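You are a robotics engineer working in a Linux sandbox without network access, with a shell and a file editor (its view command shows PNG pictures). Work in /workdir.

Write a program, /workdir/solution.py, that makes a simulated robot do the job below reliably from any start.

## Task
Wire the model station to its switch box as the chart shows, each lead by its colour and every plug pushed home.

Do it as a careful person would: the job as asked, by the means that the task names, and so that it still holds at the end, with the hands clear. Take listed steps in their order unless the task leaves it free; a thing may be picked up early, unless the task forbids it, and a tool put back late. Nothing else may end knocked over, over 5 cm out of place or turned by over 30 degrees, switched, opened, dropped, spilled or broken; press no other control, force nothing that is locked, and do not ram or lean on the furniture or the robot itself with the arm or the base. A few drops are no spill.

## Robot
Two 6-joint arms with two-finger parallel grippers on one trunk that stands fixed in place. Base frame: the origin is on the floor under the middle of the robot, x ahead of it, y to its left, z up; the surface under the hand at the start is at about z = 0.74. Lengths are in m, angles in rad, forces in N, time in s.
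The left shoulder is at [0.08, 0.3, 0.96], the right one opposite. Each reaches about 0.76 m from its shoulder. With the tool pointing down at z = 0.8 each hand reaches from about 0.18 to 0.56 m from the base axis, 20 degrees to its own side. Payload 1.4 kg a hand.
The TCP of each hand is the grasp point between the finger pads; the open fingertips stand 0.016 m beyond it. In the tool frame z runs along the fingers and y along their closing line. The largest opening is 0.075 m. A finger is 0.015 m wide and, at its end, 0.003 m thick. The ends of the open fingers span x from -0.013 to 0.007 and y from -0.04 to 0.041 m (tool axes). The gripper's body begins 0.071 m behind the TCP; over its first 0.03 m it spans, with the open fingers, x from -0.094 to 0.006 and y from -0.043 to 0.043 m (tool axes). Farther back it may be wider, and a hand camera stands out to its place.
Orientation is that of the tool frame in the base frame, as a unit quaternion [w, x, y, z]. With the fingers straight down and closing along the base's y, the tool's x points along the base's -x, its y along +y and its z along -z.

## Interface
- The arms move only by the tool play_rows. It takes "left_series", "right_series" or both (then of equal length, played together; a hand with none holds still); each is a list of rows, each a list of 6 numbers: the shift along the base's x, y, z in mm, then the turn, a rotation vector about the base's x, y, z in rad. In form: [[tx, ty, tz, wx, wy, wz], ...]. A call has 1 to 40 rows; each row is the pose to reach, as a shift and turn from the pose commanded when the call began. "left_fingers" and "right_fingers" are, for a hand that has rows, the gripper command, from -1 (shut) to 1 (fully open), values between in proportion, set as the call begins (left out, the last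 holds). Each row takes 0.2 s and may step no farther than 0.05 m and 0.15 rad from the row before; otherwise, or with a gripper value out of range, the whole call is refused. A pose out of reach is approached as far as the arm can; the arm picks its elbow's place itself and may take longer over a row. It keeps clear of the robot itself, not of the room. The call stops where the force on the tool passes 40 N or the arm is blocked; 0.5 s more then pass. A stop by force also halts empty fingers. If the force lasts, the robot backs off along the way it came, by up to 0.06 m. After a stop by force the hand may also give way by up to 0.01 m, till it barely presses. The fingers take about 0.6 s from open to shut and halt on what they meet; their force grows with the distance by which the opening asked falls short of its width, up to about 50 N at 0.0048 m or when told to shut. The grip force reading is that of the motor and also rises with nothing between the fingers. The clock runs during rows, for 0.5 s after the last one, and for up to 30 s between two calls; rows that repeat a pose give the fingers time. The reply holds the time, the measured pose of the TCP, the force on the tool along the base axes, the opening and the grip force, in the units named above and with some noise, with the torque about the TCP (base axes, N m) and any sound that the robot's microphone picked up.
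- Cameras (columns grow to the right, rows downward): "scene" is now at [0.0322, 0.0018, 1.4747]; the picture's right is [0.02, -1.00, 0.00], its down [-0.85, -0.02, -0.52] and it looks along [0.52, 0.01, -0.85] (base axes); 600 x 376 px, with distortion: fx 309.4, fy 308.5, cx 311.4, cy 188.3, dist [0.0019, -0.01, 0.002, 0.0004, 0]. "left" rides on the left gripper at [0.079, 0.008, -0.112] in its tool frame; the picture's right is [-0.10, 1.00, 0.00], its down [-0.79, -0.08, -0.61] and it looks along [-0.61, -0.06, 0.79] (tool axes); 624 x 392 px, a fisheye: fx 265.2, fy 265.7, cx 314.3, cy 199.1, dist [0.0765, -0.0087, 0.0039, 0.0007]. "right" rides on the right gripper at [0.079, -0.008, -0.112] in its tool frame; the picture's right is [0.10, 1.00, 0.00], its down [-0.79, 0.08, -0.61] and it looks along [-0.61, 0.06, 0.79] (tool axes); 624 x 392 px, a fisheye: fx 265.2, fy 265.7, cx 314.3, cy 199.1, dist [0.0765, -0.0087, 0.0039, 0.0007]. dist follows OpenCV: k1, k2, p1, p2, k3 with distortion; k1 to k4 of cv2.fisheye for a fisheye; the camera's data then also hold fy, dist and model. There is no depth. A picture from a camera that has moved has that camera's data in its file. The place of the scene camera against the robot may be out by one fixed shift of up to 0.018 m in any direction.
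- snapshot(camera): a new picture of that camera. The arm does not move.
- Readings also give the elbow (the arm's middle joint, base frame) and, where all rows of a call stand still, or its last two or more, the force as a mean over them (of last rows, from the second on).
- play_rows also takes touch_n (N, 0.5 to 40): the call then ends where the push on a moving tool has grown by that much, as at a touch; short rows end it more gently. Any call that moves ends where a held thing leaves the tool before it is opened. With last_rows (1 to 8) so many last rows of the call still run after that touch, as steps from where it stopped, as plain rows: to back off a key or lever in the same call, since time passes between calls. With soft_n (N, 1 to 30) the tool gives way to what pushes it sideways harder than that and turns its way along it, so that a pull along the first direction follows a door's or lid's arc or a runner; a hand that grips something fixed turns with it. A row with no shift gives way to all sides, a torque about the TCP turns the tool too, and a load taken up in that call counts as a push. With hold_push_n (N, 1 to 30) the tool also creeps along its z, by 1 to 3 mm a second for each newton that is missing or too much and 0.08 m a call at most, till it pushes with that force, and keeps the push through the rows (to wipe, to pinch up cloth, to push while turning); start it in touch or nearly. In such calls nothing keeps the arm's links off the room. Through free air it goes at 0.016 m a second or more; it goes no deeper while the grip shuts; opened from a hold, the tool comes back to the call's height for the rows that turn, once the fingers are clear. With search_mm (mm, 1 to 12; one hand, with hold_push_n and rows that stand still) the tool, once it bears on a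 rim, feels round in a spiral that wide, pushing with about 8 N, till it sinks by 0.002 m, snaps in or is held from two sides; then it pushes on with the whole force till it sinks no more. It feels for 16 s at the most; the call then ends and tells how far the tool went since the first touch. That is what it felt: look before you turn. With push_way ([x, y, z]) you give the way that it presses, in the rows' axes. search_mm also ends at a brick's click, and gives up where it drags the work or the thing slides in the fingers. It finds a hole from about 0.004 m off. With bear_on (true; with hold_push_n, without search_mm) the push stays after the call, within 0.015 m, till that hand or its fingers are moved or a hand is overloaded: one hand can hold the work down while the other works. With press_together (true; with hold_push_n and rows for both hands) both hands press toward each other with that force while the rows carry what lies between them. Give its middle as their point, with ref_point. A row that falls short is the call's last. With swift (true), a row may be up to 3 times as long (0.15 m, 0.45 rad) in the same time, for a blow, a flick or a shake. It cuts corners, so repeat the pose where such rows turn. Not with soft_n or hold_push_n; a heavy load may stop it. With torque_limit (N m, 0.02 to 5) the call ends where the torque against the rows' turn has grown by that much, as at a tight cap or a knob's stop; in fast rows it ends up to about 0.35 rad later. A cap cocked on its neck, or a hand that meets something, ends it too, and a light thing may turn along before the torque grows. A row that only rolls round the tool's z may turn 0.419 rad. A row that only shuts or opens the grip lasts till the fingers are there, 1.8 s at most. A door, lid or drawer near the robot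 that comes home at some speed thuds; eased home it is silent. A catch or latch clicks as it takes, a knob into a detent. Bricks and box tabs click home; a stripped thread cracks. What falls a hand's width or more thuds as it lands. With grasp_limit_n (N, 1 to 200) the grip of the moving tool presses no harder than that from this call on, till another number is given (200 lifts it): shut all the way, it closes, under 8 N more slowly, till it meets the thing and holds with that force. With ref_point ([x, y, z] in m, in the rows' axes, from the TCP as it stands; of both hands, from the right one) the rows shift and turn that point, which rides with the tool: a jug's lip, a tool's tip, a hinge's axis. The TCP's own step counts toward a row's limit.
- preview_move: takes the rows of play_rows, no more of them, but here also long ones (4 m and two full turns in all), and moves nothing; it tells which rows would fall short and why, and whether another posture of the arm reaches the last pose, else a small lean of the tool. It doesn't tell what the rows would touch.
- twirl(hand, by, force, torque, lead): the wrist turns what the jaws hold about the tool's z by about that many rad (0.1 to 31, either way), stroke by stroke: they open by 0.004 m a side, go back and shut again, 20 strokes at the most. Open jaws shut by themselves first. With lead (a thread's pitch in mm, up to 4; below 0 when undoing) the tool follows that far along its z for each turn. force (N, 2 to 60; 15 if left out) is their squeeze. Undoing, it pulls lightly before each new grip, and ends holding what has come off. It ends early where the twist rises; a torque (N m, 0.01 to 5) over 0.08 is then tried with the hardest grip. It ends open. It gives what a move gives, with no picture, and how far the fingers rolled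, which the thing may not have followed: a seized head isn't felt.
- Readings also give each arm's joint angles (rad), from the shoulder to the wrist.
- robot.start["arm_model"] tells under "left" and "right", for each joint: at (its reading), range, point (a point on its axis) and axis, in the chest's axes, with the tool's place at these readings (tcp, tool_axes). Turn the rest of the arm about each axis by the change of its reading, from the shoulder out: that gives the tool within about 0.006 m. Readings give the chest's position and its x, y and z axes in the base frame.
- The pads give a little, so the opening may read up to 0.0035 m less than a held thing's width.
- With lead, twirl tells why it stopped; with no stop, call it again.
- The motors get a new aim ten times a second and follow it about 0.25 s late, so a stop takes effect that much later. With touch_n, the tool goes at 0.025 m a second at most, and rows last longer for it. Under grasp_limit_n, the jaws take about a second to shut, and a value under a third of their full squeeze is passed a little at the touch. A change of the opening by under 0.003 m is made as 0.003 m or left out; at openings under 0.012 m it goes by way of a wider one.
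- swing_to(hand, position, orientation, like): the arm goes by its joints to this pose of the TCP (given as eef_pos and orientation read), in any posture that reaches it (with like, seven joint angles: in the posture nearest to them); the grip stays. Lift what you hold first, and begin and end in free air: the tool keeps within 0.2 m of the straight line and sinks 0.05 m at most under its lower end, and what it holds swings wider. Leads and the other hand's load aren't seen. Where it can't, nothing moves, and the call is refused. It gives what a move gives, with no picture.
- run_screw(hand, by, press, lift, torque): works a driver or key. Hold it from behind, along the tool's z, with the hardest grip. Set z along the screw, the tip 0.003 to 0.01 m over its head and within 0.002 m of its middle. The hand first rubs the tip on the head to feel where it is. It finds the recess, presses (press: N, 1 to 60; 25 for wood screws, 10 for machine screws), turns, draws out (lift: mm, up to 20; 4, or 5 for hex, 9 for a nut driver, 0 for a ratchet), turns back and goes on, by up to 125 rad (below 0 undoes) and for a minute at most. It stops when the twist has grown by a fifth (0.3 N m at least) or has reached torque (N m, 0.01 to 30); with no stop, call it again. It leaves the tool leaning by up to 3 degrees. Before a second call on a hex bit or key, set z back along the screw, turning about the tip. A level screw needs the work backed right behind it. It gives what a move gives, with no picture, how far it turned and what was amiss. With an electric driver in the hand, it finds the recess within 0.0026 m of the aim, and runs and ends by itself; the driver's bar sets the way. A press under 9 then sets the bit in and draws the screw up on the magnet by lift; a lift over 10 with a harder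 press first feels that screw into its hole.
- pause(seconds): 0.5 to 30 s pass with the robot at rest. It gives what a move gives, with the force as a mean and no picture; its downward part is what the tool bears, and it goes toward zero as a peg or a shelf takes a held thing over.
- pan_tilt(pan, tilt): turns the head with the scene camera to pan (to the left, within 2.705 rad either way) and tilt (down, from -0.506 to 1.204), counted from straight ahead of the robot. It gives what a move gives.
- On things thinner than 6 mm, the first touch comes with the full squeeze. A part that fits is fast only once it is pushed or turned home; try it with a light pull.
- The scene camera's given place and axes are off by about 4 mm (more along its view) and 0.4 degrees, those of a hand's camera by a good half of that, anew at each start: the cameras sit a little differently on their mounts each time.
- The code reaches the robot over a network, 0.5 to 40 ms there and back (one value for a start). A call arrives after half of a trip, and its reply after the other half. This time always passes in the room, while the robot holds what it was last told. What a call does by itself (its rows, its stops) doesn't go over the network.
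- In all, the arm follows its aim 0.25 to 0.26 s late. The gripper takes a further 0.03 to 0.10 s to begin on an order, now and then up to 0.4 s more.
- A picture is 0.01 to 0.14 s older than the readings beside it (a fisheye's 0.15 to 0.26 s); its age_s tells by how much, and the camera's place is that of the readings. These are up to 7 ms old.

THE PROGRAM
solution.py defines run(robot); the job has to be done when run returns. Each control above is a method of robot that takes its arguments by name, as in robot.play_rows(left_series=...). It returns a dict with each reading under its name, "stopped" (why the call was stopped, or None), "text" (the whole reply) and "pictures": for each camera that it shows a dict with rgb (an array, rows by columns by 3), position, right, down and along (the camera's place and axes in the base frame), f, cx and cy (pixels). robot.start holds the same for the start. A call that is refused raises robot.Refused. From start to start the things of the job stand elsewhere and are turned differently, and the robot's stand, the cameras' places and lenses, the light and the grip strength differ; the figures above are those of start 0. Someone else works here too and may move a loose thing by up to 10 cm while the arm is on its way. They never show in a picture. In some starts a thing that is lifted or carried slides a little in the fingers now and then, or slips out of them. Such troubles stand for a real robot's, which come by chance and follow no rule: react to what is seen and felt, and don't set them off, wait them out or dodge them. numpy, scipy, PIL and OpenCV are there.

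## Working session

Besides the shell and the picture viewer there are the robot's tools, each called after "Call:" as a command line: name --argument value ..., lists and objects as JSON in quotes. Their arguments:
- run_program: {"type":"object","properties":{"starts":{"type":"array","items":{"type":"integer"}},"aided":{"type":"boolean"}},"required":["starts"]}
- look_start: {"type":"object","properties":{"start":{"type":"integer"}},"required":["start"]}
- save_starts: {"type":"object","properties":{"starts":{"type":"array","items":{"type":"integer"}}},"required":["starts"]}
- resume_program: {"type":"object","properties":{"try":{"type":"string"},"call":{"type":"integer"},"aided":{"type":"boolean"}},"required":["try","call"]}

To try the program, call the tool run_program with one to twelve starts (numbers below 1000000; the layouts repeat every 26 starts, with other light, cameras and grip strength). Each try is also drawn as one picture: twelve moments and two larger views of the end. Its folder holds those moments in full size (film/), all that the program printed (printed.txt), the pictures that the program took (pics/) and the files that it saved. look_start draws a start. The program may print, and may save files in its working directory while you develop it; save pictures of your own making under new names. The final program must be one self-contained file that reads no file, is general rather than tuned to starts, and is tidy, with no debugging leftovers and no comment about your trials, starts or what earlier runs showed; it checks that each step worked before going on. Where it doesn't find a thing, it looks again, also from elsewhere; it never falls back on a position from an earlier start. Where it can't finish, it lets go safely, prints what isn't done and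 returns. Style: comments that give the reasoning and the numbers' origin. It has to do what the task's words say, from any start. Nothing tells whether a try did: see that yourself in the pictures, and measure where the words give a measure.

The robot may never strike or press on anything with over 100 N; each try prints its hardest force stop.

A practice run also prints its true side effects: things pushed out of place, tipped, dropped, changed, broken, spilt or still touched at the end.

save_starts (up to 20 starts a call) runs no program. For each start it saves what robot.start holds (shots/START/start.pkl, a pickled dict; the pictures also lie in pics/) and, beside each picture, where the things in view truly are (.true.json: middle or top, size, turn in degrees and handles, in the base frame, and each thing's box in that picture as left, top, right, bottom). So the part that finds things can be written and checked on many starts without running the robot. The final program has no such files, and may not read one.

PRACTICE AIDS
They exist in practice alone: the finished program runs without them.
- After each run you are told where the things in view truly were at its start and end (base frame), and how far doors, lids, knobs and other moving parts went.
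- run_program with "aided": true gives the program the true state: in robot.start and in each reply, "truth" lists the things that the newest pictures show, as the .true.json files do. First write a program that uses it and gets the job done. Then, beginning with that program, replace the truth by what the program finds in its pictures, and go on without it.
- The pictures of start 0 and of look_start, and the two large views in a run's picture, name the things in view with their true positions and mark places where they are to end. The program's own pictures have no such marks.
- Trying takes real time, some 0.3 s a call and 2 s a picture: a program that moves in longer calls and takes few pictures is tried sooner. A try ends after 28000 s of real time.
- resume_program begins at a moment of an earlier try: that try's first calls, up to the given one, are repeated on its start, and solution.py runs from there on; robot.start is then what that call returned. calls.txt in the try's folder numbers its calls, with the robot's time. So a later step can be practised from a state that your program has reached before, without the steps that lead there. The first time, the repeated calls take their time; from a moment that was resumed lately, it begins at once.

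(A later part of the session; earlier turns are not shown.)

```bash
cd /workdir; wc -l runs/014_start*/dev.txt; grep -v " spot \| push \| options " runs/014_start21/dev.txt | cut -c1-220 | head -190
```

```text
  564 runs/014_start21/dev.txt
  906 runs/014_start4/dev.txt
 1470 total
4 rig [0.5760 0.0960 0.0000] 0.9283
6 cal left 1 (22 22 0.3098)
8 cal left 2 (20 20 0.2904)
10 cal left 3 (19 19 0.3623)
12 cal left 4 (20 20 0.3101)
14 cal left 5 (7 7 0.203)
16 cal left 6 (8 8 0.1455)
19 cal right 1 (22 22 0.2642)
21 cal right 2 (19 19 0.2751)
23 cal right 3 (18 18 0.2668)
25 cal right 4 (20 20 0.3118)
27 cal right 5 (8 8 0.3871)
29 cal right 6 (7 7 0.4334)
52 grip green (0 1) left body 0.008 [35.0 0.0 10.0] True [0.4143 0.3214 0.7460] (0 0 0 0 0 0)
56 plug [0.4138 0.3212 0.7450] [-0.1673 -0.9859 0.0000] 0.743 (([0.4200 0.3110 0.7460] 90) ([0.4590 0.3040 0.7460] 90))
63 down [1.3 -0.1 1.9] [-1.2 -0.6 6.1]
65 held [-0.0075 0.0000 0.0198] [-0.8206 0.0000 0.5715] 0.0111
79 touch [1.0 15.5 -0.3] [-7.2 0.1 0.9]
80 nose [-0.0075 0.0000 0.0198] [-0.0080 0.0005 0.0181] 0.4526 True (([0.4450 0.1560 0.7550] 89) ([0.4730 0.2910 0.7460] 90))
92 poke [0.0000 0.0000] [-0.4656 -0.5793 0.4107] [1.8 1.6 1.1] [5.0 2.1 1.4] 0.5456 [-6.3 0.4 -3.4]
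95 eased [13.8 1.6 0.5] 0.0111 : snap
99 grip green (1) left body 0.008 [35.0 0.0 0.0] True [0.4656 0.3031 0.7460] (0 0 12 12 0 0)
103 plug [0.4642 0.3042 0.7474] [0.6490 -0.7608 0.0001] 0.7919 (([0.4590 0.1420 0.7580] 89) ([0.4720 0.2910 0.7460] 90))
110 down [-1.4 -1.0 -0.2] [-1.0 0.3 4.4]
112 held [-0.0092 0.0000 0.0181] [-0.8198 -0.0000 0.5727] 0.0111
129 touch [1.7 16.4 -1.2] [-7.9 2.8 0.9]
130 nose [-0.0092 0.0000 0.0181] [-0.0087 0.0001 0.0189] 0.5656 True (([0.4590 0.1420 0.7580] 90) ([0.5500 0.0530 0.7930] 90))
142 poke [0.0000 0.0000] [-1.7 0.4 -1.3] [5.3 1.2 0.7] [9.1 1.6 0.5] 1.711 [-13.3 1.7 0.7]
145 eased [12.7 0.9 0.6] 0.0111 
156 eased [14.7 0.9 -0.4] 0.0111 : snap
161 grip orange (0 1) right body 0.008 [35.0 0.0 0.0] True [0.4436 -0.0925 0.7460] (0 0 0 0 0 0)
165 plug [0.4443 -0.0938 0.7468] [-0.0759 0.9971 0.0002] 0.6067 (([0.3990 -0.1040 0.7460] 90) ([0.4390 -0.1030 0.7460] 90))
172 down [-1.4 -0.6 -0.2] [-0.4 -0.1 3.6]
174 held [-0.0091 0.0000 0.0184] [-0.8185 -0.0000 0.5746] 0.0107
190 touch [-0.5 -14.7 -2.0] [-6.4 -0.1 0.1]
191 nose [-0.0091 0.0000 0.0184] [-0.0100 -0.0001 0.0211] 0.308 True (([0.3900 -0.0820 0.7460] 90) ([0.4450 0.0440 0.7520] 90))
203 poke [0.0000 0.0000] [-1.2 -0.5 0.6] [4.3 -0.2 -0.1] [8.8 0.3 -1.4] 1.786 [-8.3 -2.1 -0.8]
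205 eased [14.6 -0.8 -0.6] 0.0107 : snap
209 grip orange (1) right body 0.008 [35.0 0.0 10.0] True [0.3917 -0.0628 0.7460] (0 0 1 1 0 0)
213 plug [0.3905 -0.0631 0.7467] [0.3338 -0.9426 0.0003] 0.7086 (([0.3880 -0.0740 0.7460] 90) ([0.4590 0.0580 0.7580] 91))
220 down [0.9 0.1 1.7] [-0.7 -1.2 3.6]
222 held [-0.0074 0.0000 0.0194] [-0.8152 0.0000 0.5791] 0.0111
236 touch [3.2 15.8 0.3] [-4.6 0.0 1.0]
237 nose [-0.0074 0.0000 0.0194] [-0.0058 0.0003 0.0166] 0.4581 True (([0.5500 -0.0710 0.7970] 90) ([0.4590 0.0580 0.7580] 90))
249 poke [0.0000 0.0000] [-0.2 0.0 1.6] [4.2 0.4 -0.6] [7.8 0.7 -1.0] 0.3353 [-8.6 0.3 -0.2]
252 eased [12.1 0.9 -0.7] 0.0111 : snap
256 grip black (0 1) right body 0.008 [35.0 0.0 0.0] True [0.4576 -0.1654 0.7460] (0 0 0 0 0 0)
260 plug [0.4570 -0.1648 0.7448] [-0.2893 0.9572 0.0001] 0.5522 
267 down [-0.3 -0.3 2.0] [-1.4 0.3 5.7]
269 held [-0.0078 0.0000 0.0200] [-0.8200 0.0000 0.5724] 0.0107
286 touch [-0.9 -14.1 -2.5] [-7.4 0.1 0.3]
287 nose [-0.0078 0.0000 0.0200] [-0.0092 -0.0001 0.0201] 0.3888 True 
299 poke [0.0000 0.0000] [-0.5847 0.7914 0.3835] [4.5 0.4 -0.4] [8.8 0.5 -0.7] 0.3608 [-9.5 -0.4 -0.1]
302 eased [13.0 -0.2 -0.7] 0.0107 
312 eased [12.5 -0.3 0.2] 0.0115 : snap
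316 grip black (1) left body 0.008 [35.0 0.0 0.0] True [0.4785 -0.1390 0.7460] (0 0 0 0 0 0)
321 plug [0.4790 -0.1406 0.7451] [0.8608 -0.5089 0.0001] 0.8252 
328 down [-1.2 -0.3 2.2] [-1.1 -0.1 4.0]
330 held [-0.0081 0.0000 0.0204] [-0.8218 0.0000 0.5697] 0.0107
347 touch [2.2 15.2 -1.0] [-6.5 1.0 0.9]
348 nose [-0.0081 0.0000 0.0204] [-0.0080 0.0001 0.0190] 0.5596 True 
359 poke [0.0000 0.0000] [-0.2 0.2 1.3] [1.3 1.1 -1.0] [1.3 1.1 -1.0] 1.27 [-7.0 0.5 1.1]
370 poke [0.0000 -0.5000] [-0.1542 -0.4041 -0.8814] [4.4 1.2 0.3] [8.4 1.6 0.3] 1.27 [-11.8 2.2 0.2]
373 eased [10.4 1.2 0.1] 0.0107 
385 eased [14.7 0.1 -0.1] 0.0107 : snap
389 grip yellow (0 1) left body 0.008 [35.0 0.0 0.0] True [0.5073 0.3919 0.7460] (0 0 1 2 0 0)
393 plug [0.5056 0.3938 0.7476] [0.5154 -0.8569 0.0004] 0.7218 (([0.4010 0.3020 0.7460] 90) ([0.5160 0.3770 0.7460] 90))
400 down [-0.1734 0.3260 -0.4115] [-2.6 -1.3 3.6]
402 held [-0.0096 0.0000 0.0179] [-0.8205 -0.0000 0.5717] 0.0111
421 touch [0.6 16.0 -1.2] [-6.7 0.7 1.6]
422 nose [-0.0096 0.0000 0.0179] [-0.0091 0.0002 0.0202] 0.3241 True (([0.4090 0.2950 0.7460] 90) ([0.4450 0.2000 0.7520] 89))
433 poke [0.0000 0.0000] [-1.5 0.2 -0.3] [1.1 1.2 0.7] [1.1 1.2 0.7] 1.425 [-4.9 1.2 -0.9]
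444 poke [-0.5000 1.0000] [-1.2 -0.8 1.4] [5.5 1.3 -0.0] [9.8 1.8 0.1] 1.425 [-7.8 -0.2 -1.8]
446 eased [13.1 0.5 -0.4] 0.0107 : snap
450 grip yellow (1) left body 0.008 [35.0 0.0 0.0] True [0.4034 0.3047 0.7460] (0 0 0 0 0 0)
454 plug [0.4026 0.3039 0.7466] [0.4468 0.8946 0.0003] 0.7364 (([0.4100 0.2940 0.7460] 90) ([0.4590 0.1840 0.7580] 90))
461 down [-1.5 -0.2 0.6] [-0.9 0.9 4.9]
463 held [-0.0092 0.0000 0.0193] [-0.8201 -0.0000 0.5722] 0.0107
477 touch [0.2 -14.9 -0.7] [-8.3 0.5 0.4]
478 nose [-0.0092 0.0000 0.0193] [-0.0088 -0.0003 0.0199] 0.5164 True (([0.5500 0.2710 0.7930] 89) ([0.4590 0.1840 0.7580] 90))
490 poke [0.0000 0.0000] [-0.3 -0.4 1.1] [4.6 0.0 0.4] [8.1 0.3 0.4] 0.2193 [-8.3 -0.4 -1.8]
493 eased [13.7 -0.3 0.0] 0.0107 : snap
498 grip purple (0 1) right body 0.008 [35.0 0.0 0.0] True [0.5891 -0.1966 0.7460] (0 0 0 0 0 0)
502 plug [0.5899 -0.1904 0.7416] [0.2767 0.9609 -0.0005] 0.4571 
509 down [-0.5 0.9 2.2] [2.3 -0.7 5.0]
511 held [-0.0068 0.0000 0.0196] [-0.8187 -0.0000 0.5742] 0.0107
532 touch [-0.9 15.6 -1.7] [-6.8 -0.2 0.1]
533 nose [-0.0068 0.0000 0.0196] [-0.0089 -0.0000 0.0210] 0.3131 True 
544 poke [0.0000 0.0000] [-1.0 -0.1 1.8] [1.8 0.8 -0.7] [1.8 0.8 -0.7] 1.599 [-6.7 -1.0 -2.2]
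555 poke [0.0000 -0.5000] [-1.3 -0.0 -0.5] [4.3 1.2 -0.7] [7.8 1.4 -1.1] 1.599 [-9.7 -1.6 -0.6]
558 eased [9.6 0.7 -0.8] 0.0107 
571 eased [10.9 0.6 0.0] 0.0115 
582 eased [11.4 0.6 -0.4] 0.0115 
593 eased [11.5 -0.2 0.0] 0.0115 
!597 purple: the plug does not snap home
597 lay [0.4940 -0.0975 0.7460] 0 0.7219
!603 purple: the cord is caught
605 grip purple (0 1) right body 0.008 [35.0 0.0 0.0] True [0.4385 -0.0058 0.7460] (0 0 12 12 0 0)
609 plug [0.4379 -0.0070 0.7503] [0.9213 0.3889 0.0005] 0.6596 
616 down [-0.6457 -0.7654 -0.8264] [-0.5 -0.4 5.0]
618 held [-0.0096 0.0000 0.0181] [-0.8193 -0.0000 0.5733] 0.0107
629 touch [1.7 14.8 -0.8] [-6.2 -2.3 0.6]
630 nose [-0.0096 0.0000 0.0181] [-0.0102 0.0000 0.0160] 0.4418 True 
641 poke [0.0000 0.0000] [-0.2 -1.5 1.5] [0.3697 -0.6006 -0.5021] [0.3697 -0.6006 -0.5021] 0.9775 [-6.5 -0.3 0.8]
651 poke [0.0000 -0.5000] [0.4126 0.7255 -0.8420] [1.7 0.9 -2.8] [1.7 0.9 -2.8] 0.9775 [-7.3 -2.7 0.2]
661 poke [0.0000 0.5000] [-1.5 -0.3 0.1] [0.3576 0.1399 -0.3902] [0.3576 0.1399 -0.3902] 0.9775 [-5.9 -1.0 1.0]
671 poke [1.0 1.5] [-0.7 1.2 1.0] [0.5 2.0 0.8] [0.5 2.0 0.8] 0.9775 [-7.3 -1.3 0.6]
682 poke [-0.5 -2.0] [0.0 -0.4 -2.1] [3.4 0.7 -3.0] [4.5 1.2 -3.2] 0.9775 [-9.2 -0.5 0.3]
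692 poke [0.0 2.5] [-1.3 -0.3 1.9] [0.3 -0.8 1.7] [0.3 -0.8 1.7] 0.9775 [-8.7 -1.3 1.3]
703 poke [-1.5 -0.5] [-0.1860 -0.7521 -0.8517] [2.5 0.8 -2.2] [4.8 1.3 -2.2] 0.9775 [-10.0 -2.2 1.4]
714 poke [1.5 -2.0] [0.5 1.6 -2.6] [4.2 1.0 -1.7] [4.4 1.4 -1.9] 0.9775 [-9.4 -2.1 -0.3]
724 poke [1.0 3.0] [-1.7 1.4 2.6] [0.2548 0.8847 0.6248] [0.2548 0.8847 0.6248] 0.9775 [-7.7 -0.1 0.7]
734 poke [-2.0 -0.5] [-0.9 -2.5 -1.1] [0.1 -2.4 -1.9] [0.1 -2.4 -1.9] 0.9775 [-6.5 1.5 1.6]
!735 purple: the pin does not find the hole
735 lay [0.4941 -0.0973 0.7460] 0 0.608
751 grip purple (0 1) right body 0.008 [35.0 0.0 0.0] True [0.5189 -0.1547 0.7459] (0 0 0 0 0 0)
755 plug [0.5201 -0.1557 0.7443] [0.9803 -0.1975 -0.0003] 0.8276 
762 down [-0.5 -0.0 4.3] [-4.0 -1.2 8.6]
764 held [-0.0037 0.0000 0.0201] [-0.8132 -0.0000 0.5820] 0.0107
783 touch [1.2 15.9 -1.2] [-6.3 1.1 0.4]
784 nose [-0.0037 0.0000 0.0201] [-0.0052 0.0003 0.0186] 0.3507 True 
796 poke [0.0000 0.0000] [0.3 0.6 2.5] [6.1 1.0 -0.6] [9.2 1.2 -1.3] 1.644 [-10.2 -2.1 0.0]
799 eased [11.6 0.6 -0.6] 0.0107 
812 eased [12.0 0.7 -0.2] 0.0115 
823 eased [11.7 0.8 0.2] 0.0115 
831 eased [12.8 -0.6 -0.2] 0.0115 
!837 purple: the plug does not snap home
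837 lay [0.3693 0.0796 0.7460] 0 0.7378
!843 purple: the cord is caught
848 grip blue (0 1) left body 0.008 [35.0 10.0 0.0] True [0.6398 0.4447 0.7460] (0 0 0 1 0 0)
!850 blue: out of reach
850 grip blue (0 1) left body 0.008 [40.0 10.0 20.0] True [0.6728 0.4642 0.7459] (0 0 1 3 0 0)
854 plug [0.6759 0.4679 0.7455] [0.5201 -0.8541 -0.0005] 0.7842 (([0.6500 0.4260 0.7460] 90) ([0.6850 0.4460 0.7460] 90))
861 down [-0.0353 -0.0631 0.5843] [5.7 2.3 4.0]
863 held [-0.0069 0.0000 0.0221] [-0.7689 -0.0000 0.6393] 0.0107
888 touch [1.2 15.9 -0.3] [-6.0 0.6 1.6]
889 nose [-0.0069 0.0000 0.0221] [-0.0072 -0.0004 0.0214] 0.2269 True (([0.4780 0.3350 0.7460] 90) ([0.4450 0.1140 0.7560] 90))
901 poke [0.0000 0.0000] [0.1 -0.4 1.7] [5.1 0.9 0.7] [9.6 1.3 0.9] 0.9632 [-7.1 0.5 -1.2]
903 eased [14.4 0.8 -0.1] 0.0111 : snap
911 grip blue (1) left body 0.008 [35.0 0.0 0.0] True [0.4673 0.3455 0.7459] (0 0 1 1 0 0)
915 plug [0.4701 0.3484 0.7442] [0.5783 0.8158 -0.0003] 0.7539 (([0.4780 0.3350 0.7460] 90) ([0.4590 0.1000 0.7580] 90))
922 down [0.0 0.6 3.1] [-1.2 -1.8 7.1]
924 held [-0.0062 0.0000 0.0205] [-0.8169 -0.0000 0.5768] 0.0111
938 touch [3.0 16.1 -0.1] [-5.7 -0.4 -0.7]
939 nose [-0.0062 0.0000 0.0205] [-0.0055 -0.0002 0.0176] 0.4773 True (([0.5500 0.1750 0.7970] 90) ([0.4590 0.1000 0.7580] 90))
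951 poke [0.0000 0.0000] [-0.1220 -0.1936 0.4197] [5.4 1.8 0.5] [9.4 2.7 0.9] 0.6752 [-6.7 -0.9 -1.4]
954 eased [12.6 1.8 0.2] 0.0111 
964 eased [13.5 0.3 -0.4] 0.0111 : snap
968 grip red (0 1) left body 0.008 [35.0 0.0 20.0] True [0.3640 0.4094 0.7460] (0 0 0 0 12 12)
972 plug [0.3634 0.4095 0.7464] [-0.0445 -0.9990 0.0003] 0.851 (([0.3530 0.4180 0.7460] 90) ([0.3740 0.3990 0.7460] 90))
979 down [0.8 0.2 1.2] [-1.3 -1.2 7.4]
981 held [-0.0080 0.0000 0.0194] [-0.8207 -0.0000 0.5713] 0.0111
996 touch [0.6 -14.4 0.1] [-5.9 -0.1 1.2]
997 nose [-0.0080 0.0000 0.0194] [-0.0087 -0.0002 0.0194] 0.3408 True (([0.3380 0.3860 0.7460] 90) ([0.4450 0.2110 0.7550] 89))
1009 poke [0.0000 0.0000] [0.3 -0.5 1.7] [3.7 0.6 0.6] [8.0 0.9 0.5] 1.087 [-8.7 0.0 0.1]
1012 eased [9.4 -0.5 0.2] 0.0111 
1024 eased [14.0 -0.1 -0.0] 0.0115 : snap
1028 grip red (1) left body 0.008 [35.0 0.0 0.0] True [0.3281 0.3917 0.7460] (0 0 0 0 0 0)
1032 plug [0.3269 0.3926 0.7483] [0.4508 0.8926 0.0000] 0.6565 (([0.3380 0.3860 0.7460] 90) ([0.4590 0.2260 0.7580] 90))
1039 down [1.2 0.5 0.5] [0.0 -1.6 4.2]
1041 held [-0.0078 0.0000 0.0183] [-0.8175 -0.0000 0.5760] 0.0107
1057 touch [-1.9 14.7 -2.9] [-5.8 0.9 1.7]
1058 nose [-0.0078 0.0000 0.0183] [-0.0091 -0.0004 0.0201] 0.5453 True (([0.5500 0.2370 0.7910] 89) ([0.4590 0.2260 0.7580] 90))
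1070 poke [0.0000 0.0000] [0.2 0.2 1.9] [4.3 1.4 0.4] [9.4 2.2 0.4] 0.1642 [-7.7 0.3 -1.7]
1073 eased [14.2 0.3 -0.3] 0.0107 : snap
1078 grip purple (0 1) right body 0.008 [35.0 0.0 10.0] True [0.4242 -0.0424 0.7459] (0 0 0 0 11 11)
1082 plug [0.4253 -0.0456 0.7431] [0.2515 -0.9679 -0.0005] 0.5877 
1089 down [-0.0 0.6 5.8] [4.4 5.6 7.2]
1091 held [-0.0055 0.0000 0.0228] [-0.8170 0.0000 0.5767] 0.0111
1103 touch [3.9 15.1 0.7] [-6.8 -0.2 0.1]
1104 nose [-0.0055 0.0000 0.0228] [-0.0050 -0.0001 0.0191] 0.2783 True 
!1116 purple: the plug does not meet the face where it should
1116 lay [0.4347 -0.0981 0.7460] 0 0.5642
1129 grip purple (0 1) right body 0.008 [35.0 0.0 0.0] True [0.4368 -0.0916 0.7459] (0 0 0 0 0 0)
1133 plug [0.4383 -0.0935 0.7437] [0.7635 -0.6458 -0.0005] 0.8038 
1140 down [-0.9 -0.2 5.1] [-1.7 -0.6 7.1]
1142 held [-0.0060 0.0000 0.0223] [-0.8182 -0.0000 0.5749] 0.0111
1157 touch [4.8 15.7 0.7] [-4.3 0.2 0.3]
1158 nose [-0.0060 0.0000 0.0223] [-0.0049 0.0003 0.0188] 0.2908 True 
!1170 purple: the plug does not meet the face where it should
1170 lay [0.4947 -0.0963 0.7460] 0 0.6218
1185 grip purple (0 1) right body 0.008 [35.0 0.0 0.0] True [0.4925 -0.0949 0.7459] (0 0 0 1 0 0)
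1189 plug [0.4946 -0.0953 0.7443] [0.9956 -0.0938 -0.0005] 0.8749 
1196 down [-1.1 -0.8 4.1] [-2.8 -2.1 7.2]
1198 held [-0.0064 0.0000 0.0217] [-0.8171 0.0000 0.5766] 0.0111
1214 touch [2.9 15.4 -1.2] [-10.1 -5.6 1.2]
1215 nose [-0.0064 0.0000 0.0217] [-0.0058 0.0003 0.0187] 0.2788 True 
1226 poke [0.0000 0.0000] [-7.9 10.8 -1.0] [0.4 11.8 0.6] [0.4 11.8 0.6] 0.6807 [-7.5 1.5 0.1]
1236 poke [0.0000 0.0000] [-5.2 9.6 0.2] [-0.0 12.0 -2.0] [-0.0 12.0 -2.0] 0.6807 [-7.1 2.8 2.3]
1246 poke [0.0000 0.0000] [-5.5 7.3 1.1] [0.2 11.0 -1.1] [0.2 11.0 -1.1] 0.6807 [-7.2 2.7 2.4]
```

View /workdir/runs/014_start21/film.png

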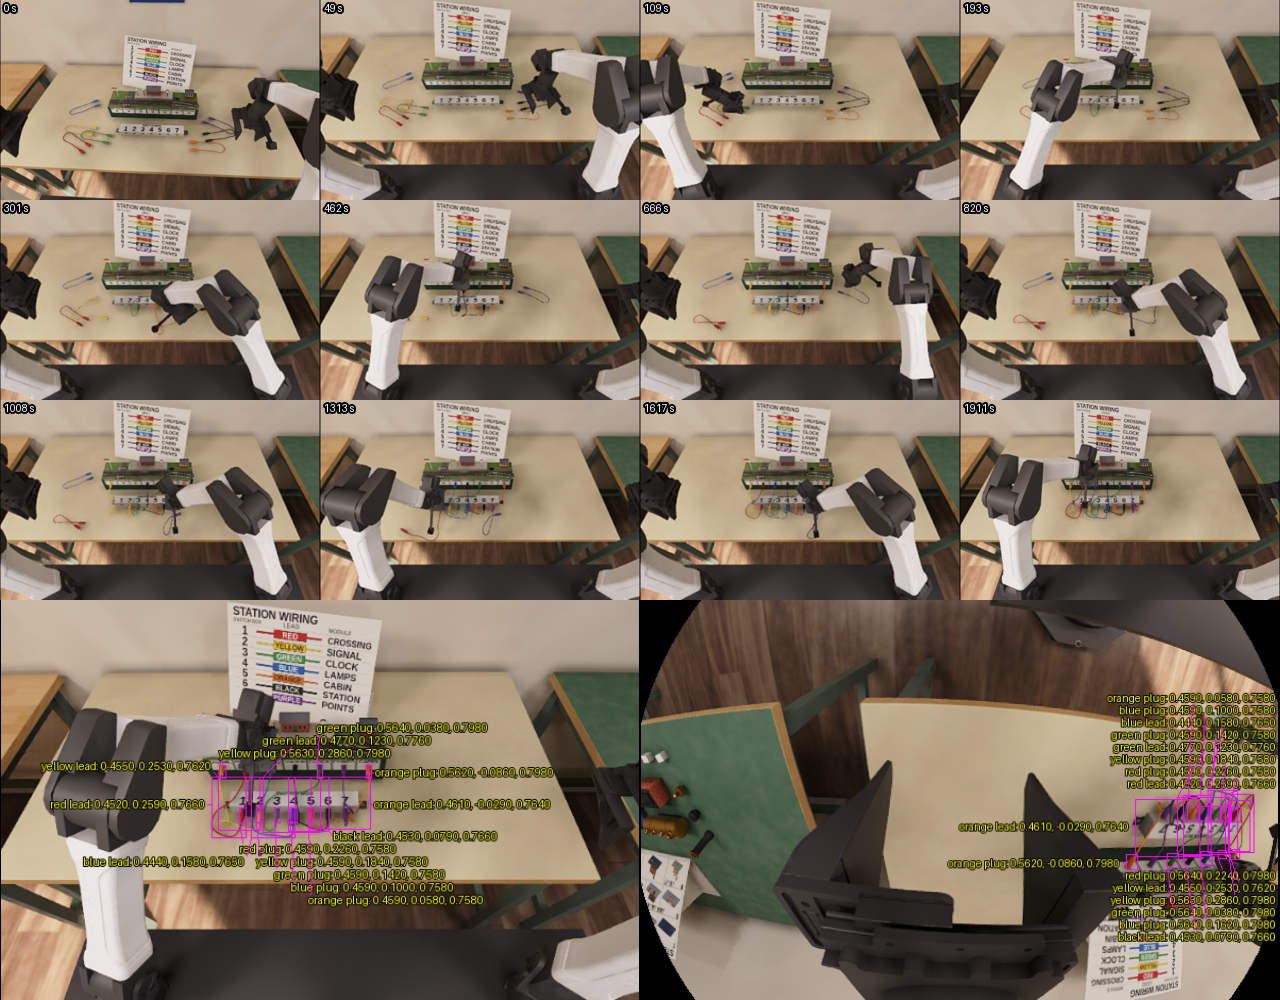

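```bash
cd /workdir; ls -la --time-style=full-iso runs/014_start4 runs/014_start21 | head -40; ls --time-style=full-iso -l runs/014_start4/pics | sed -n '2p;$p'; ls --time-style=full-iso -l runs/014_start21/pics | sed -n '2p;$p'; ls runs/014_start4/pics | wc -l; ls runs/014_start21/pics | wc -l; head -5 runs/014_start4/calls.txt; du -sh runs; df -h . | tail -1
```

```text
runs/014_start21:
total 67292
drwxr-xr-x  4 agent agent     4096 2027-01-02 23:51:33.834923790 +0000 .
drwxr-xr-x 18 agent agent     4096 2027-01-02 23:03:05.186801109 +0000 ..
-rw-r--r--  1 agent agent    33637 1970-01-01 00:00:00.000000000 +0000 calls.txt
-rw-r--r--  1 agent agent    31440 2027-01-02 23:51:03.334922504 +0000 dev.txt
drwxr-xr-x  2 agent agent     4096 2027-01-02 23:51:33.386923772 +0000 film
-rw-r--r--  1 agent agent  1596106 1970-01-01 00:00:00.000000000 +0000 film.png
-rw-r--r--  1 agent agent 67113377 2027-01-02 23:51:03.534922512 +0000 log.pkl
drwxr-xr-x  2 agent agent    16384 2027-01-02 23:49:29.513727483 +0000 pics
-rw-r--r--  1 agent agent     1557 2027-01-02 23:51:03.546922513 +0000 printed.txt
-rw-r--r--  1 agent agent    84601 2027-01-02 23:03:05.193389403 +0000 solution.py

runs/014_start4:
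total 100580
drwxr-xr-x  4 agent agent      4096 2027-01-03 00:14:33.454981981 +0000 .
drwxr-xr-x 18 agent agent      4096 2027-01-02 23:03:05.186801109 +0000 ..
-rw-r--r--  1 agent agent     46521 1970-01-01 00:00:00.000000000 +0000 calls.txt
-rw-r--r--  1 agent agent     50018 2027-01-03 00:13:48.738980095 +0000 dev.txt
drwxr-xr-x  2 agent agent      4096 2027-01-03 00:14:33.082981965 +0000 film
-rw-r--r--  1 agent agent   1501297 1970-01-01 00:00:00.000000000 +0000 film.png
-rw-r--r--  1 agent agent 101257399 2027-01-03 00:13:48.978980105 +0000 log.pkl
drwxr-xr-x  2 agent agent     20480 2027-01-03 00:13:46.047267636 +0000 pics
-rw-r--r--  1 agent agent       601 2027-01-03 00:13:48.742980095 +0000 printed.txt
-rw-r--r--  1 agent agent     84601 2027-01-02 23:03:05.061535539 +0000 solution.py
-rw-r--r-- 1 agent agent    273 1970-01-01 00:00:00.000000000 +0000 000_left.json
-rw-r--r-- 1 agent agent 358808 1970-01-01 00:00:00.000000000 +0000 997_left.png
-rw-r--r-- 1 agent agent    274 1970-01-01 00:00:00.000000000 +0000 000_left.json
-rw-r--r-- 1 agent agent 298725 1970-01-01 00:00:00.000000000 +0000 998_left.png
574
338
1 1.0 s play_rows
2 2.4 s play_rows
3 3.5 s pan_tilt
4 3.5 s snapshot
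5 9.8 s play_rows
796M	runs
/dev/vda        252G  2.3G   79G   3% /
```

```bash
cd /workdir; grep -v " spot \| push \| options \| cal \| held \| nose \| touch \| down " runs/014_start4/dev.txt | cut -c1-170 | head -210
```

```text
4 rig [0.5400 0.0024 -0.0100] 0.93
56 grip blue (0 1) left body 0.008 [35.0 0.0 0.0] True [0.5928 0.2933 0.7460] (0 0 0 0 0 0)
60 plug [0.5941 0.2931 0.7452] [0.3256 -0.9455 0.0001] 0.6198 (([0.5890 0.2890 0.7460] 90) ([0.6260 0.3020 0.7460] 90))
107 poke [0.0000 0.0000] [-0.2127 -0.5893 0.2136] [4.0 0.1 0.6] [8.2 -0.3 0.4] 1.338 [-7.1 0.9 -1.4]
110 eased [14.3 0.1 0.5] 0.0108 : snap
123 grip orange (0 1) right body 0.008 [35.0 0.0 0.0] True [0.3569 -0.2355 0.7460] (0 0 0 1 0 0)
127 plug [0.3569 -0.2383 0.7472] [0.0001 1.0000 0.0000] 0.6316 (([0.3090 -0.2350 0.7460] 90) ([0.3490 -0.2350 0.7460] 90))
164 poke [0.0000 0.0000] [-0.3567 -0.9011 0.9893] [3.4 1.0 -0.1] [8.8 1.3 -0.3] 2.429 [-7.8 -0.8 0.1]
166 eased [14.6 0.3 -0.4] 0.0108 : snap
170 grip orange (1) right body 0.008 [31.0 -10.0 30.0] True [0.2950 -0.1716 0.7460] (0 0 1 2 0 0)
174 plug [0.2939 -0.1720 0.7480] [-0.2591 -0.9658 0.0004] 0.8559 (([0.2870 -0.1740 0.7460] 90) ([0.4090 -0.0420 0.7580] 90))
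211 poke [0.0000 0.0000] [0.5438 0.0078 0.3081] [5.3 0.4 -0.4] [9.2 0.8 -0.6] -0.04215 [-10.7 -0.2 0.0]
214 eased [14.2 0.5 -0.3] 0.0108 : snap
218 grip purple (0 1) right body 0.008 [35.0 0.0 0.0] True [0.5823 -0.3015 0.7459] (0 0 1 1 0 0)
222 plug [0.5827 -0.2988 0.7429] [0.3653 0.9309 -0.0005] 0.5469 
266 poke [0.0000 0.0000] [-0.4639 -0.1135 0.9190] [3.9 0.9 0.0] [7.8 1.4 -0.1] 0.5299 [-10.0 -1.0 0.6]
269 eased [9.6 0.9 -0.0] 0.0108 
282 eased [11.9 -0.6 -0.3] 0.0108 
290 eased [12.1 0.8 0.0] 0.0108 
300 eased [12.2 0.1 -0.1] 0.0108 
!304 purple: the plug does not snap home
304 lay [0.3866 -0.2098 0.7460] 0 0.6167
!310 purple: the cord is caught
316 grip black (0 1) right body 0.008 [35.0 0.0 0.0] True [0.4408 -0.2466 0.7459] (0 0 0 0 6 7)
320 plug [0.4396 -0.2462 0.7442] [-0.2385 0.9711 -0.0006] 0.5753 
359 poke [0.0000 0.0000] [-1.6 -0.3 -0.6] [5.0 0.7 0.3] [8.9 1.1 0.3] 0.7583 [-7.4 -0.1 -0.7]
361 eased [14.4 0.0 0.5] 0.0108 : snap
365 grip black (1) right body 0.008 [35.0 0.0 0.0] True [0.3843 -0.2330 0.7460] (0 0 1 1 0 0)
369 plug [0.3853 -0.2347 0.7443] [0.6960 -0.7181 -0.0001] 0.707 
407 poke [0.0000 0.0000] [-0.5985 -0.2454 0.5041] [4.8 -1.4 0.4] [8.9 -0.9 0.1] 1.159 [-8.9 -1.5 -0.8]
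410 eased [11.2 -1.8 0.3] 0.0108 
421 eased [15.2 -0.1 -0.3] 0.0108 : snap
425 grip purple (0 1) right body 0.008 [35.0 0.0 0.0] True [0.3342 -0.2739 0.7459] (0 0 0 0 0 0)
429 plug [0.3364 -0.2770 0.7437] [0.5766 -0.8171 -0.0005] 0.6137 
!466 purple: the plug does not meet the face where it should
466 lay [0.4068 -0.2097 0.7460] 0 0.5629
479 grip purple (0 1) right body 0.008 [35.0 0.0 0.0] True [0.4063 -0.2092 0.7460] (0 0 0 0 0 0)
483 plug [0.4096 -0.2092 0.7422] [0.9991 -0.0419 -0.0003] 0.756 
STOP 491 ['stopped in row 2 (right hand): the force on the tool passed its limit at 40 N (the readings are from after the stop); the commanded pose is now the measured on
!520 purple: the plug does not meet the face where it should
520 lay [0.3255 -0.0302 0.7460] 0 0.7102
STOP 524 ["right hand out of reach, approached as far as the arm can: row 2 (row 2: the arm would meet the robot's body; short by 0.003 m and 0.0 rad)"]
!527 purple: the arm was stopped
530 grip blue (1) left cord 0.008 [5.0 0.0 0.0] False [0.4341 0.2329 0.7460] (9 12 2 2 0 1)
534 plug [0.4354 0.2352 0.7431] [0.6621 0.7494 -0.0002] 0.5834 (([0.4090 0.0000 0.7580] 90) ([0.4300 0.2340 0.7460] 90))
543 lay [0.3852 0.0902 0.7460] -90 1.636
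558 grip blue (1) left body 0.008 [35.0 0.0 0.0] True [0.3876 0.0920 0.7460] (0 0 0 0 0 0)
!560 blue: something lies beside the plug
560 grip purple (0 1) right body 0.008 [35.0 0.0 0.0] True [0.3206 -0.0383 0.7459] (0 0 0 1 0 0)
565 plug [0.3246 -0.0345 0.7437] [0.7727 0.6348 -0.0003] 0.6526 
!600 purple: the plug does not meet the face where it should
600 lay [0.3667 -0.2399 0.7460] 0 0.7953
615 grip blue (1) left body 0.008 [35.0 0.0 0.0] True [0.3877 0.0918 0.7460] (0 0 0 0 0 0)
!617 blue: something lies beside the plug
619 grip yellow (0 1) left body 0.008 [35.0 0.0 0.0] True [0.3431 0.2564 0.7460] (1 1 3 4 0 0)
623 plug [0.3422 0.2573 0.7473] [0.4160 -0.9094 0.0002] 0.7502 (([0.3380 0.2550 0.7460] 90) ([0.3730 0.2720 0.7460] 90))
660 poke [0.0000 0.0000] [1.3 0.7 0.7] [1.4 0.7 1.0] [1.6 0.7 0.8] -1.026 [-9.4 2.4 3.8]
671 poke [-0.5000 -0.5000] [0.5 -1.2 0.8] [1.0 -1.2 0.6] [0.8 -1.1 0.2] -1.026 [-11.3 1.7 4.6]
682 poke [0.0000 -1.0000] [0.7882 -0.6083 0.7199] [1.2 -0.1 0.4] [1.7 0.4 0.5] -1.026 [-9.2 0.8 4.2]
693 poke [0.0 -1.5] [0.3 -1.8 0.5] [0.7 -1.7 0.4] [0.7 -1.9 0.2] -1.026 [-10.4 0.2 7.2]
704 poke [0.0 -1.5] [0.6 -1.4 0.7] [0.8 -1.2 0.1] [0.7 -1.2 0.4] -1.026 [-10.8 -0.1 5.6]
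715 poke [0.0 -1.5] [0.5 -2.5 0.7] [0.8 -2.4 0.4] [0.8 -2.6 0.3] -1.026 [-11.0 2.0 2.8]
726 poke [0.0 -1.5] [0.8131 -0.6247 0.7623] [2.1 1.0 0.3] [4.1 1.0 0.4] -1.026 [-8.4 1.5 0.9]
729 eased [13.6 1.2 0.6] 0.0104 : snap
733 grip yellow (1) left cord 0.008 [5.0 0.0 0.0] False [0.3762 0.2660 0.7460] (10 10 5 7 0 0)
737 plug [0.3747 0.2655 0.7482] [0.6757 0.7372 0.0001] 0.7186 (([0.4080 0.0840 0.7580] 89) ([0.3720 0.2670 0.7460] 90))
746 lay [0.3243 0.2701 0.7460] 30 1.049
758 grip yellow (1) left body 0.008 [35.0 0.0 0.0] True [0.3126 0.2756 0.7460] (0 0 1 2 0 0)
762 plug [0.3115 0.2756 0.7458] [0.3200 0.9474 0.0003] 0.7404 (([0.4080 0.0840 0.7580] 90) ([0.3080 0.2770 0.7460] 90))
799 poke [0.0000 0.0000] [-0.4 0.0 2.4] [4.7 0.5 0.2] [8.8 0.6 0.2] 0.5823 [-9.7 1.1 -1.9]
802 eased [14.1 -0.1 0.1] 0.0108 : snap
806 grip red (0 1) left body 0.008 [35.0 0.0 0.0] True [0.3842 0.1522 0.7460] (0 0 0 0 0 0)
810 plug [0.3850 0.1524 0.7463] [-0.4673 -0.8841 0.0004] 0.49 (([0.3490 0.1660 0.7460] 90) ([0.3780 0.1500 0.7460] 90))
844 poke [0.0000 0.0000] [-0.3 0.1 1.3] [4.0 -0.5 0.1] [8.5 -0.7 -0.1] 0.311 [-7.7 -0.5 1.2]
847 eased [10.4 -1.5 -0.2] 0.0108 
858 eased [12.2 0.1 0.4] 0.0112 : snap
862 grip red (1) left pin 0.008 [5.0 0.0 0.0] False [0.3697 0.1441 0.7460] (10 7 0 0 12 12)
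866 plug [0.3693 0.1442 0.7476] [0.4234 0.9060 -0.0001] 0.6544 (([0.3650 0.1450 0.7460] 90) ([0.4080 0.1260 0.7580] 89))
875 lay [0.4046 0.2403 0.7460] 0 0.7827
905 grip red (1) left body 0.008 [35.0 0.0 0.0] True [0.4206 0.2220 0.7460] (1 4 12 12 7 7)
910 plug [0.4200 0.2240 0.7457] [0.9123 0.4095 -0.0001] 0.4811 (([0.4150 0.2240 0.7460] 90) ([0.4080 0.1260 0.7580] 90))
944 poke [0.0000 0.0000] [-0.9 -0.4 1.3] [0.7 0.1 -1.4] [0.7 0.1 -1.4] 0.9492 [-4.9 -0.5 1.3]
954 poke [0.0000 -0.5000] [-1.3 0.3 -1.2] [0.4 0.8 -1.7] [0.4 0.8 -1.7] 0.9492 [-6.8 1.4 0.4]
964 poke [1.0000 0.5000] [-1.2 1.1 1.1] [0.8 1.4 -1.0] [0.8 1.4 -1.0] 0.9492 [-7.5 0.7 0.2]
974 poke [-1.0000 -0.5000] [-1.8 -0.8 -0.9] [0.8 0.1 -1.5] [0.8 0.1 -1.5] 0.9492 [-7.6 0.7 0.4]
984 poke [1.5 -0.5] [-0.7 1.8 -0.0] [0.4 2.4 -2.2] [0.4 2.4 -2.2] 0.9492 [-6.2 0.7 0.0]
994 poke [-1.5 0.5] [-1.3 -0.9 0.5] [0.5654 -0.5527 -0.7992] [0.5654 -0.5527 -0.7992] 0.9492 [-6.1 0.9 0.0]
1004 poke [0.0 -2.5] [0.3144 0.8542 -0.3068] [0.7 1.1 -2.3] [0.7 1.1 -2.3] 0.9492 [-5.1 0.1 1.1]
1014 poke [0.0 -3.0] [-0.1 0.2 -3.3] [0.6 1.4 -5.4] [0.6 1.4 -5.4] 0.9492 [-5.6 0.9 -0.1]
1024 poke [0.0 3.0] [-0.6 0.7 2.4] [1.0 0.6 1.6] [1.0 0.6 1.6] 0.9492 [-7.2 0.5 -0.6]
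1034 poke [-2.0 -1.5] [-1.1 -2.1 -1.7] [0.5 -1.3 -2.0] [0.5 -1.3 -2.0] 0.9492 [-5.2 0.1 -0.5]
!1035 red: the pin does not find the hole
1035 lay [0.3445 0.2401 0.7460] 0 1.191
!1045 red: the cord is caught
1056 grip purple (0 1) right body 0.008 [35.0 0.0 0.0] True [0.3668 -0.2391 0.7459] (0 0 0 0 0 0)
1060 plug [0.3693 -0.2410 0.7436] [0.8578 -0.5140 -0.0004] 0.7735 
!1096 purple: the plug does not meet the face where it should
1096 lay [0.4465 -0.2094 0.7460] 0 0.6238
1112 grip red (1) left cord 0.008 [5.0 0.0 0.0] False [0.4047 0.1922 0.7460] (11 12 7 10 0 0)
!1114 red: something lies beside the plug
1114 grip red (1) left body 0.008 [35.0 0.0 0.0] True [0.4048 0.1930 0.7460] (0 0 1 1 12 12)
!1116 red: something lies beside the plug
1116 grip green (0 1) left cord 0.008 [5.0 0.0 0.0] False [0.4778 0.2503 0.7460] (12 8 12 10 0 0)
1120 plug [0.4769 0.2509 0.7475] [0.6813 -0.7320 0.0001] 0.8275 (([0.4730 0.2490 0.7460] 90) ([0.4960 0.2510 0.7460] 90))
!1130 green: the fingers do not hold the plug by its cord (0.0 m)
1133 grip purple (0 1) right body 0.008 [35.0 0.0 0.0] True [0.4452 -0.2074 0.7459] (0 0 0 1 0 0)
1137 plug [0.4479 -0.2073 0.7435] [1.0000 0.0052 -0.0006] 0.853 
!1175 purple: the plug does not meet the face where it should
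1175 lay [0.4269 -0.2692 0.7460] 0 0.9262
1189 grip purple (0 1) right body 0.008 [35.0 0.0 0.0] True [0.4268 -0.2620 0.7460] (0 0 0 0 0 0)
1193 plug [0.4288 -0.2639 0.7442] [0.8901 -0.4557 -0.0004] 0.7968 
!1232 purple: the plug does not meet the face where it should
1232 lay [0.4870 -0.2688 0.7460] 0 1.074
1249 grip purple (0 1) right body 0.008 [35.0 0.0 0.0] True [0.4853 -0.2621 0.7459] (0 0 0 1 0 0)
1253 plug [0.4872 -0.2634 0.7439] [0.9280 -0.3727 -0.0004] 0.8456 
!1293 purple: the plug does not meet the face where it should
1293 lay [0.4072 -0.2992 0.7460] 0 1.09
1308 grip purple (0 1) right body 0.008 [35.0 0.0 0.0] True [0.4047 -0.2977 0.7459] (0 0 0 0 0 0)
1312 plug [0.4061 -0.2990 0.7443] [0.8887 -0.4586 -0.0003] 0.8096 
!1351 purple: the plug does not meet the face where it should
1351 lay [0.4672 -0.2989 0.7460] 0 1.262
1366 grip purple (0 1) right body 0.008 [35.0 0.0 0.0] True [0.4688 -0.2899 0.7459] (0 0 0 0 0 0)
1370 plug [0.4705 -0.2918 0.7442] [0.8802 -0.4746 -0.0004] 0.7868 
!1411 purple: the plug does not meet the face where it should
1411 lay [0.3674 -0.3294 0.7460] 0 1.278
STOP 1423 ['stopped in row 2 (right hand): the force on the tool passed its limit at 40 N (the readings are from after the stop); the commanded pose is now the measured o
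!1425 purple: the arm was stopped
1428 grip red (1) left cord 0.008 [5.0 0.0 0.0] False [0.4047 0.1926 0.7460] (9 12 2 3 0 0)
!1430 red: something lies beside the plug
1430 grip red (1) left body 0.008 [35.0 0.0 0.0] True [0.4048 0.1933 0.7460] (0 0 1 1 12 12)
!1432 red: something lies beside the plug
1434 grip green (0 1) left body 0.0045 [35.0 0.0 0.0] True [0.4777 0.2502 0.7460] (10 4 8 1 0 0)
!1436 green: something lies beside the plug
1439 grip purple (0 1) right body 0.008 [35.0 0.0 0.0] True [0.3633 -0.3261 0.7459] (0 0 0 0 0 0)
1443 plug [0.3660 -0.3287 0.7443] [0.8336 -0.5524 -0.0003] 0.7711 
!1481 purple: the plug does not meet the face where it should
1481 lay [0.4472 -0.3292 0.7460] 0 1.299
1497 grip purple (0 1) right body 0.008 [35.0 0.0 0.0] True [0.4441 -0.3241 0.7459] (0 0 0 0 0 0)
1501 plug [0.4463 -0.3259 0.7446] [0.9089 -0.4169 -0.0004] 0.782 
!1542 purple: the plug does not meet the face where it should
1542 lay [0.4072 -0.3594 0.7460] 0 1.448
1559 grip purple (0 1) right body 0.008 [35.0 0.0 0.0] True [0.4052 -0.3545 0.7459] (0 0 0 0 0 0)
1563 plug [0.4076 -0.3579 0.7450] [0.8476 -0.5306 -0.0003] 0.7438 
!1604 purple: the plug does not meet the face where it should
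1604 lay [0.4871 -0.3290 0.7460] 0 1.372
1620 grip purple (0 1) right body 0.008 [35.0 0.0 0.0] True [0.4860 -0.3237 0.7460] (0 0 0 0 0 0)
1624 plug [0.4881 -0.3251 0.7439] [0.9612 -0.2759 -0.0003] 0.8343 
!1666 purple: the plug does not meet the face where it should
1666 lay [0.4673 -0.3590 0.7460] 0 1.502
1683 grip purple (0 1) right body 0.008 [35.0 0.0 0.0] True [0.4628 -0.3553 0.7459] (0 0 0 0 0 0)
1687 plug [0.4646 -0.3579 0.7445] [0.8763 -0.4817 -0.0002] 0.738 
!1730 purple: the plug does not meet the face where it should
1730 lay [0.3273 -0.3597 0.7460] 0 1.513
STOP 1738 ["right hand out of reach, approached as far as the arm can: row 2 (row 2: the arm would meet the robot's body; short by 0.003 m and 0.0 rad)"]
STOP 1739 ["right hand out of reach, approached as far as the arm can: row 1 (row 1: the arm would meet the robot's body; short by 0.01 m and 0.0 rad)"]
!1739 purple: the arm was stopped
!1740 red: the arm was stopped
1740 grip red (1) left body 0.008 [35.0 0.0 0.0] True [0.4049 0.1931 0.7460] (0 0 1 2 12 12)
!1743 red: something lies beside the plug
1745 grip green (0 1) left body 0.0045 [35.0 0.0 0.0] True [0.5007 0.2526 0.7460] (12 6 0 0 0 0)
!1747 green: something lies beside the plug
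1747 grip red (1) left body 0.008 [35.0 0.0 0.0] True [0.4047 0.1931 0.7460] (0 0 2 3 12 12)
!1749 red: something lies beside the plug
1749 grip green (0 1) left cord 0.0045 [5.0 0.0 0.0] False [0.5003 0.2525 0.7460] (12 12 1 2 4 0)
1753 plug [0.4997 0.2539 0.7477] [0.6015 -0.7989 0.0002] 0.4498 (([0.4730 0.2490 0.7460] 90) ([0.4960 0.2510 0.7460] 90))
!1763 green: the fingers do not hold the plug by its cord (0.0 m)
1765 grip green (0 1) left body 0.0045 [35.0 0.0 0.0] True [0.4776 0.2501 0.7461] (10 4 7 1 0 0)
!1767 green: something lies beside the plug
1767 grip green (0 1) left pin 0.008 [35.0 0.0 0.0] False [0.5005 0.2526 0.7460] (12 12 1 1 2 0)
1771 plug [0.5009 0.2520 0.7460] [0.6114 -0.7914 0.0002] 0.7701 (([0.4730 0.2490 0.7460] 90) ([0.4960 0.2510 0.7460] 90))
1780 lay [0.3844 0.2406 0.7460] 0 0.9607
!1791 blue: the plug cannot be reached
1820 grip purple (0 1) right body 0.008 [35.0 0.0 0.0] True [0.4450 -0.2981 0.7459] (0 0 0 0 4 6)
1824 plug [0.4470 -0.2979 0.7442] [0.9999 0.0113 -0.0004] 0.8141 
!1864 purple: the plug does not meet the face where it should
1864 lay [0.3455 0.0005 0.7460] -30 0.9868
1878 grip purple (0 1) right body 0.008 [35.0 0.0 0.0] True [0.3467 -0.0017 0.7459] (0 0 8 6 0 0)
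1882 plug [0.3486 -0.0015 0.7451] [0.9974 -0.0722 -0.0006] 0.596 
!1917 purple: the plug does not meet the face where it should
1917 lay [0.3271 -0.3597 0.7460] 0 1.513
STOP 1925 ["right hand out of reach, approached as far as the arm can: row 2 (row 2: the arm would meet the robot's body; short by 0.011 m and 0.0 rad)"]
STOP 1926 ["right hand out of reach, approached as far as the arm can: row 3 (row 3: the arm would meet the robot's body; short by 0.009 m and 0.0 rad)"]
!1926 purple: the arm was stopped
STOP 1927 ["right hand out of reach, approached as far as the arm can: row 1 (row 1: the arm would meet the robot's body; short by 0.015 m and 0.0 rad)"]
!1927 green: the arm was stopped
1927 grip green (0 1) left body 0.008 [35.0 0.0 0.0] True [0.4264 0.2660 0.7460] (0 0 0 0 0 0)
STOP 1928 ["right hand out of reach, approached as far as the arm can: row 1 (row 1: the arm would meet the robot's body; short by 0.014 m and 0.0 rad)"]
!1928 green: the arm was stopped
1928 grip green (0 1) left body 0.008 [35.0 0.0 0.0] True [0.4264 0.2660 0.7460] (0 0 0 0 0 0)
STOP 1929 ["right hand out of reach, approached as far as the arm can: row 1 (row 1: the arm would meet the robot's body; short by 0.014 m and 0.0 rad)"]
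!1929 green: the arm was stopped
STOP 1930 ["right hand out of reach, approached as far as the arm can: row 1 (row 1: the arm would meet the robot's body; short by 0.014 m and 0.0 rad)"]
!1930 blue: the arm was stopped
STOP 1931 ["right hand out of reach, approached as far as the arm can: row 1 (row 1: the arm would meet the robot's body; short by 0.018 m and 0.0 rad)"]
!1931 purple: the arm was stopped
1931 grip blue (1) left pin 0.008 [40.0 20.0 -160.0] False [0.4144 0.0712 0.7460] (12 12 12 12 12 12)
STOP 1932 ["right hand out of reach, approached as far as the arm can: row 1 (row 1: the arm would meet the robot's body; short by 0.014 m and 0.0 rad)"]
!1932 blue: the arm was stopped
STOP 1933 ["right hand out of reach, approached as far as the arm can: row 1 (row 1: the arm would meet the robot's body; short by 0.023 m and 0.0 rad)"]
!1933 purple: the arm was stopped
1933 grip blue (1) left pin 0.008 [40.0 20.0 -160.0] False [0.4144 0.0712 0.7460] (12 12 12 12 12 12)
!1936 blue: the plug is not where it was
1965 grip purple (0 1) right body 0.008 [35.0 0.0 0.0] True [0.3413 -0.3126 0.7459] (0 0 0 0 5 6)
1969 plug [0.3438 -0.3112 0.7443] [0.9949 -0.1011 -0.0004] 0.847 
!2007 purple: the plug does not meet the face where it should
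2007 lay [0.3264 -0.2097 0.7460] 0 0.7076
STOP 2012 ["right hand out of reach, approached as far as the arm can: row 1 (row 1: the arm would meet the robot's body; short by 0.024 m and 0.0 rad)"]
STOP 2013 ["right hand out of reach, approached as far as the arm can: row 1 (row 1: the arm would meet the robot's body; short by 0.01 m and 0.0 rad)"]
!2013 purple: the arm was stopped
STOP 2014 ["right hand out of reach, approached as far as the arm can: row 1 (row 1: the arm would meet the robot's body; short by 0.025 m and 0.0 rad)"]
```

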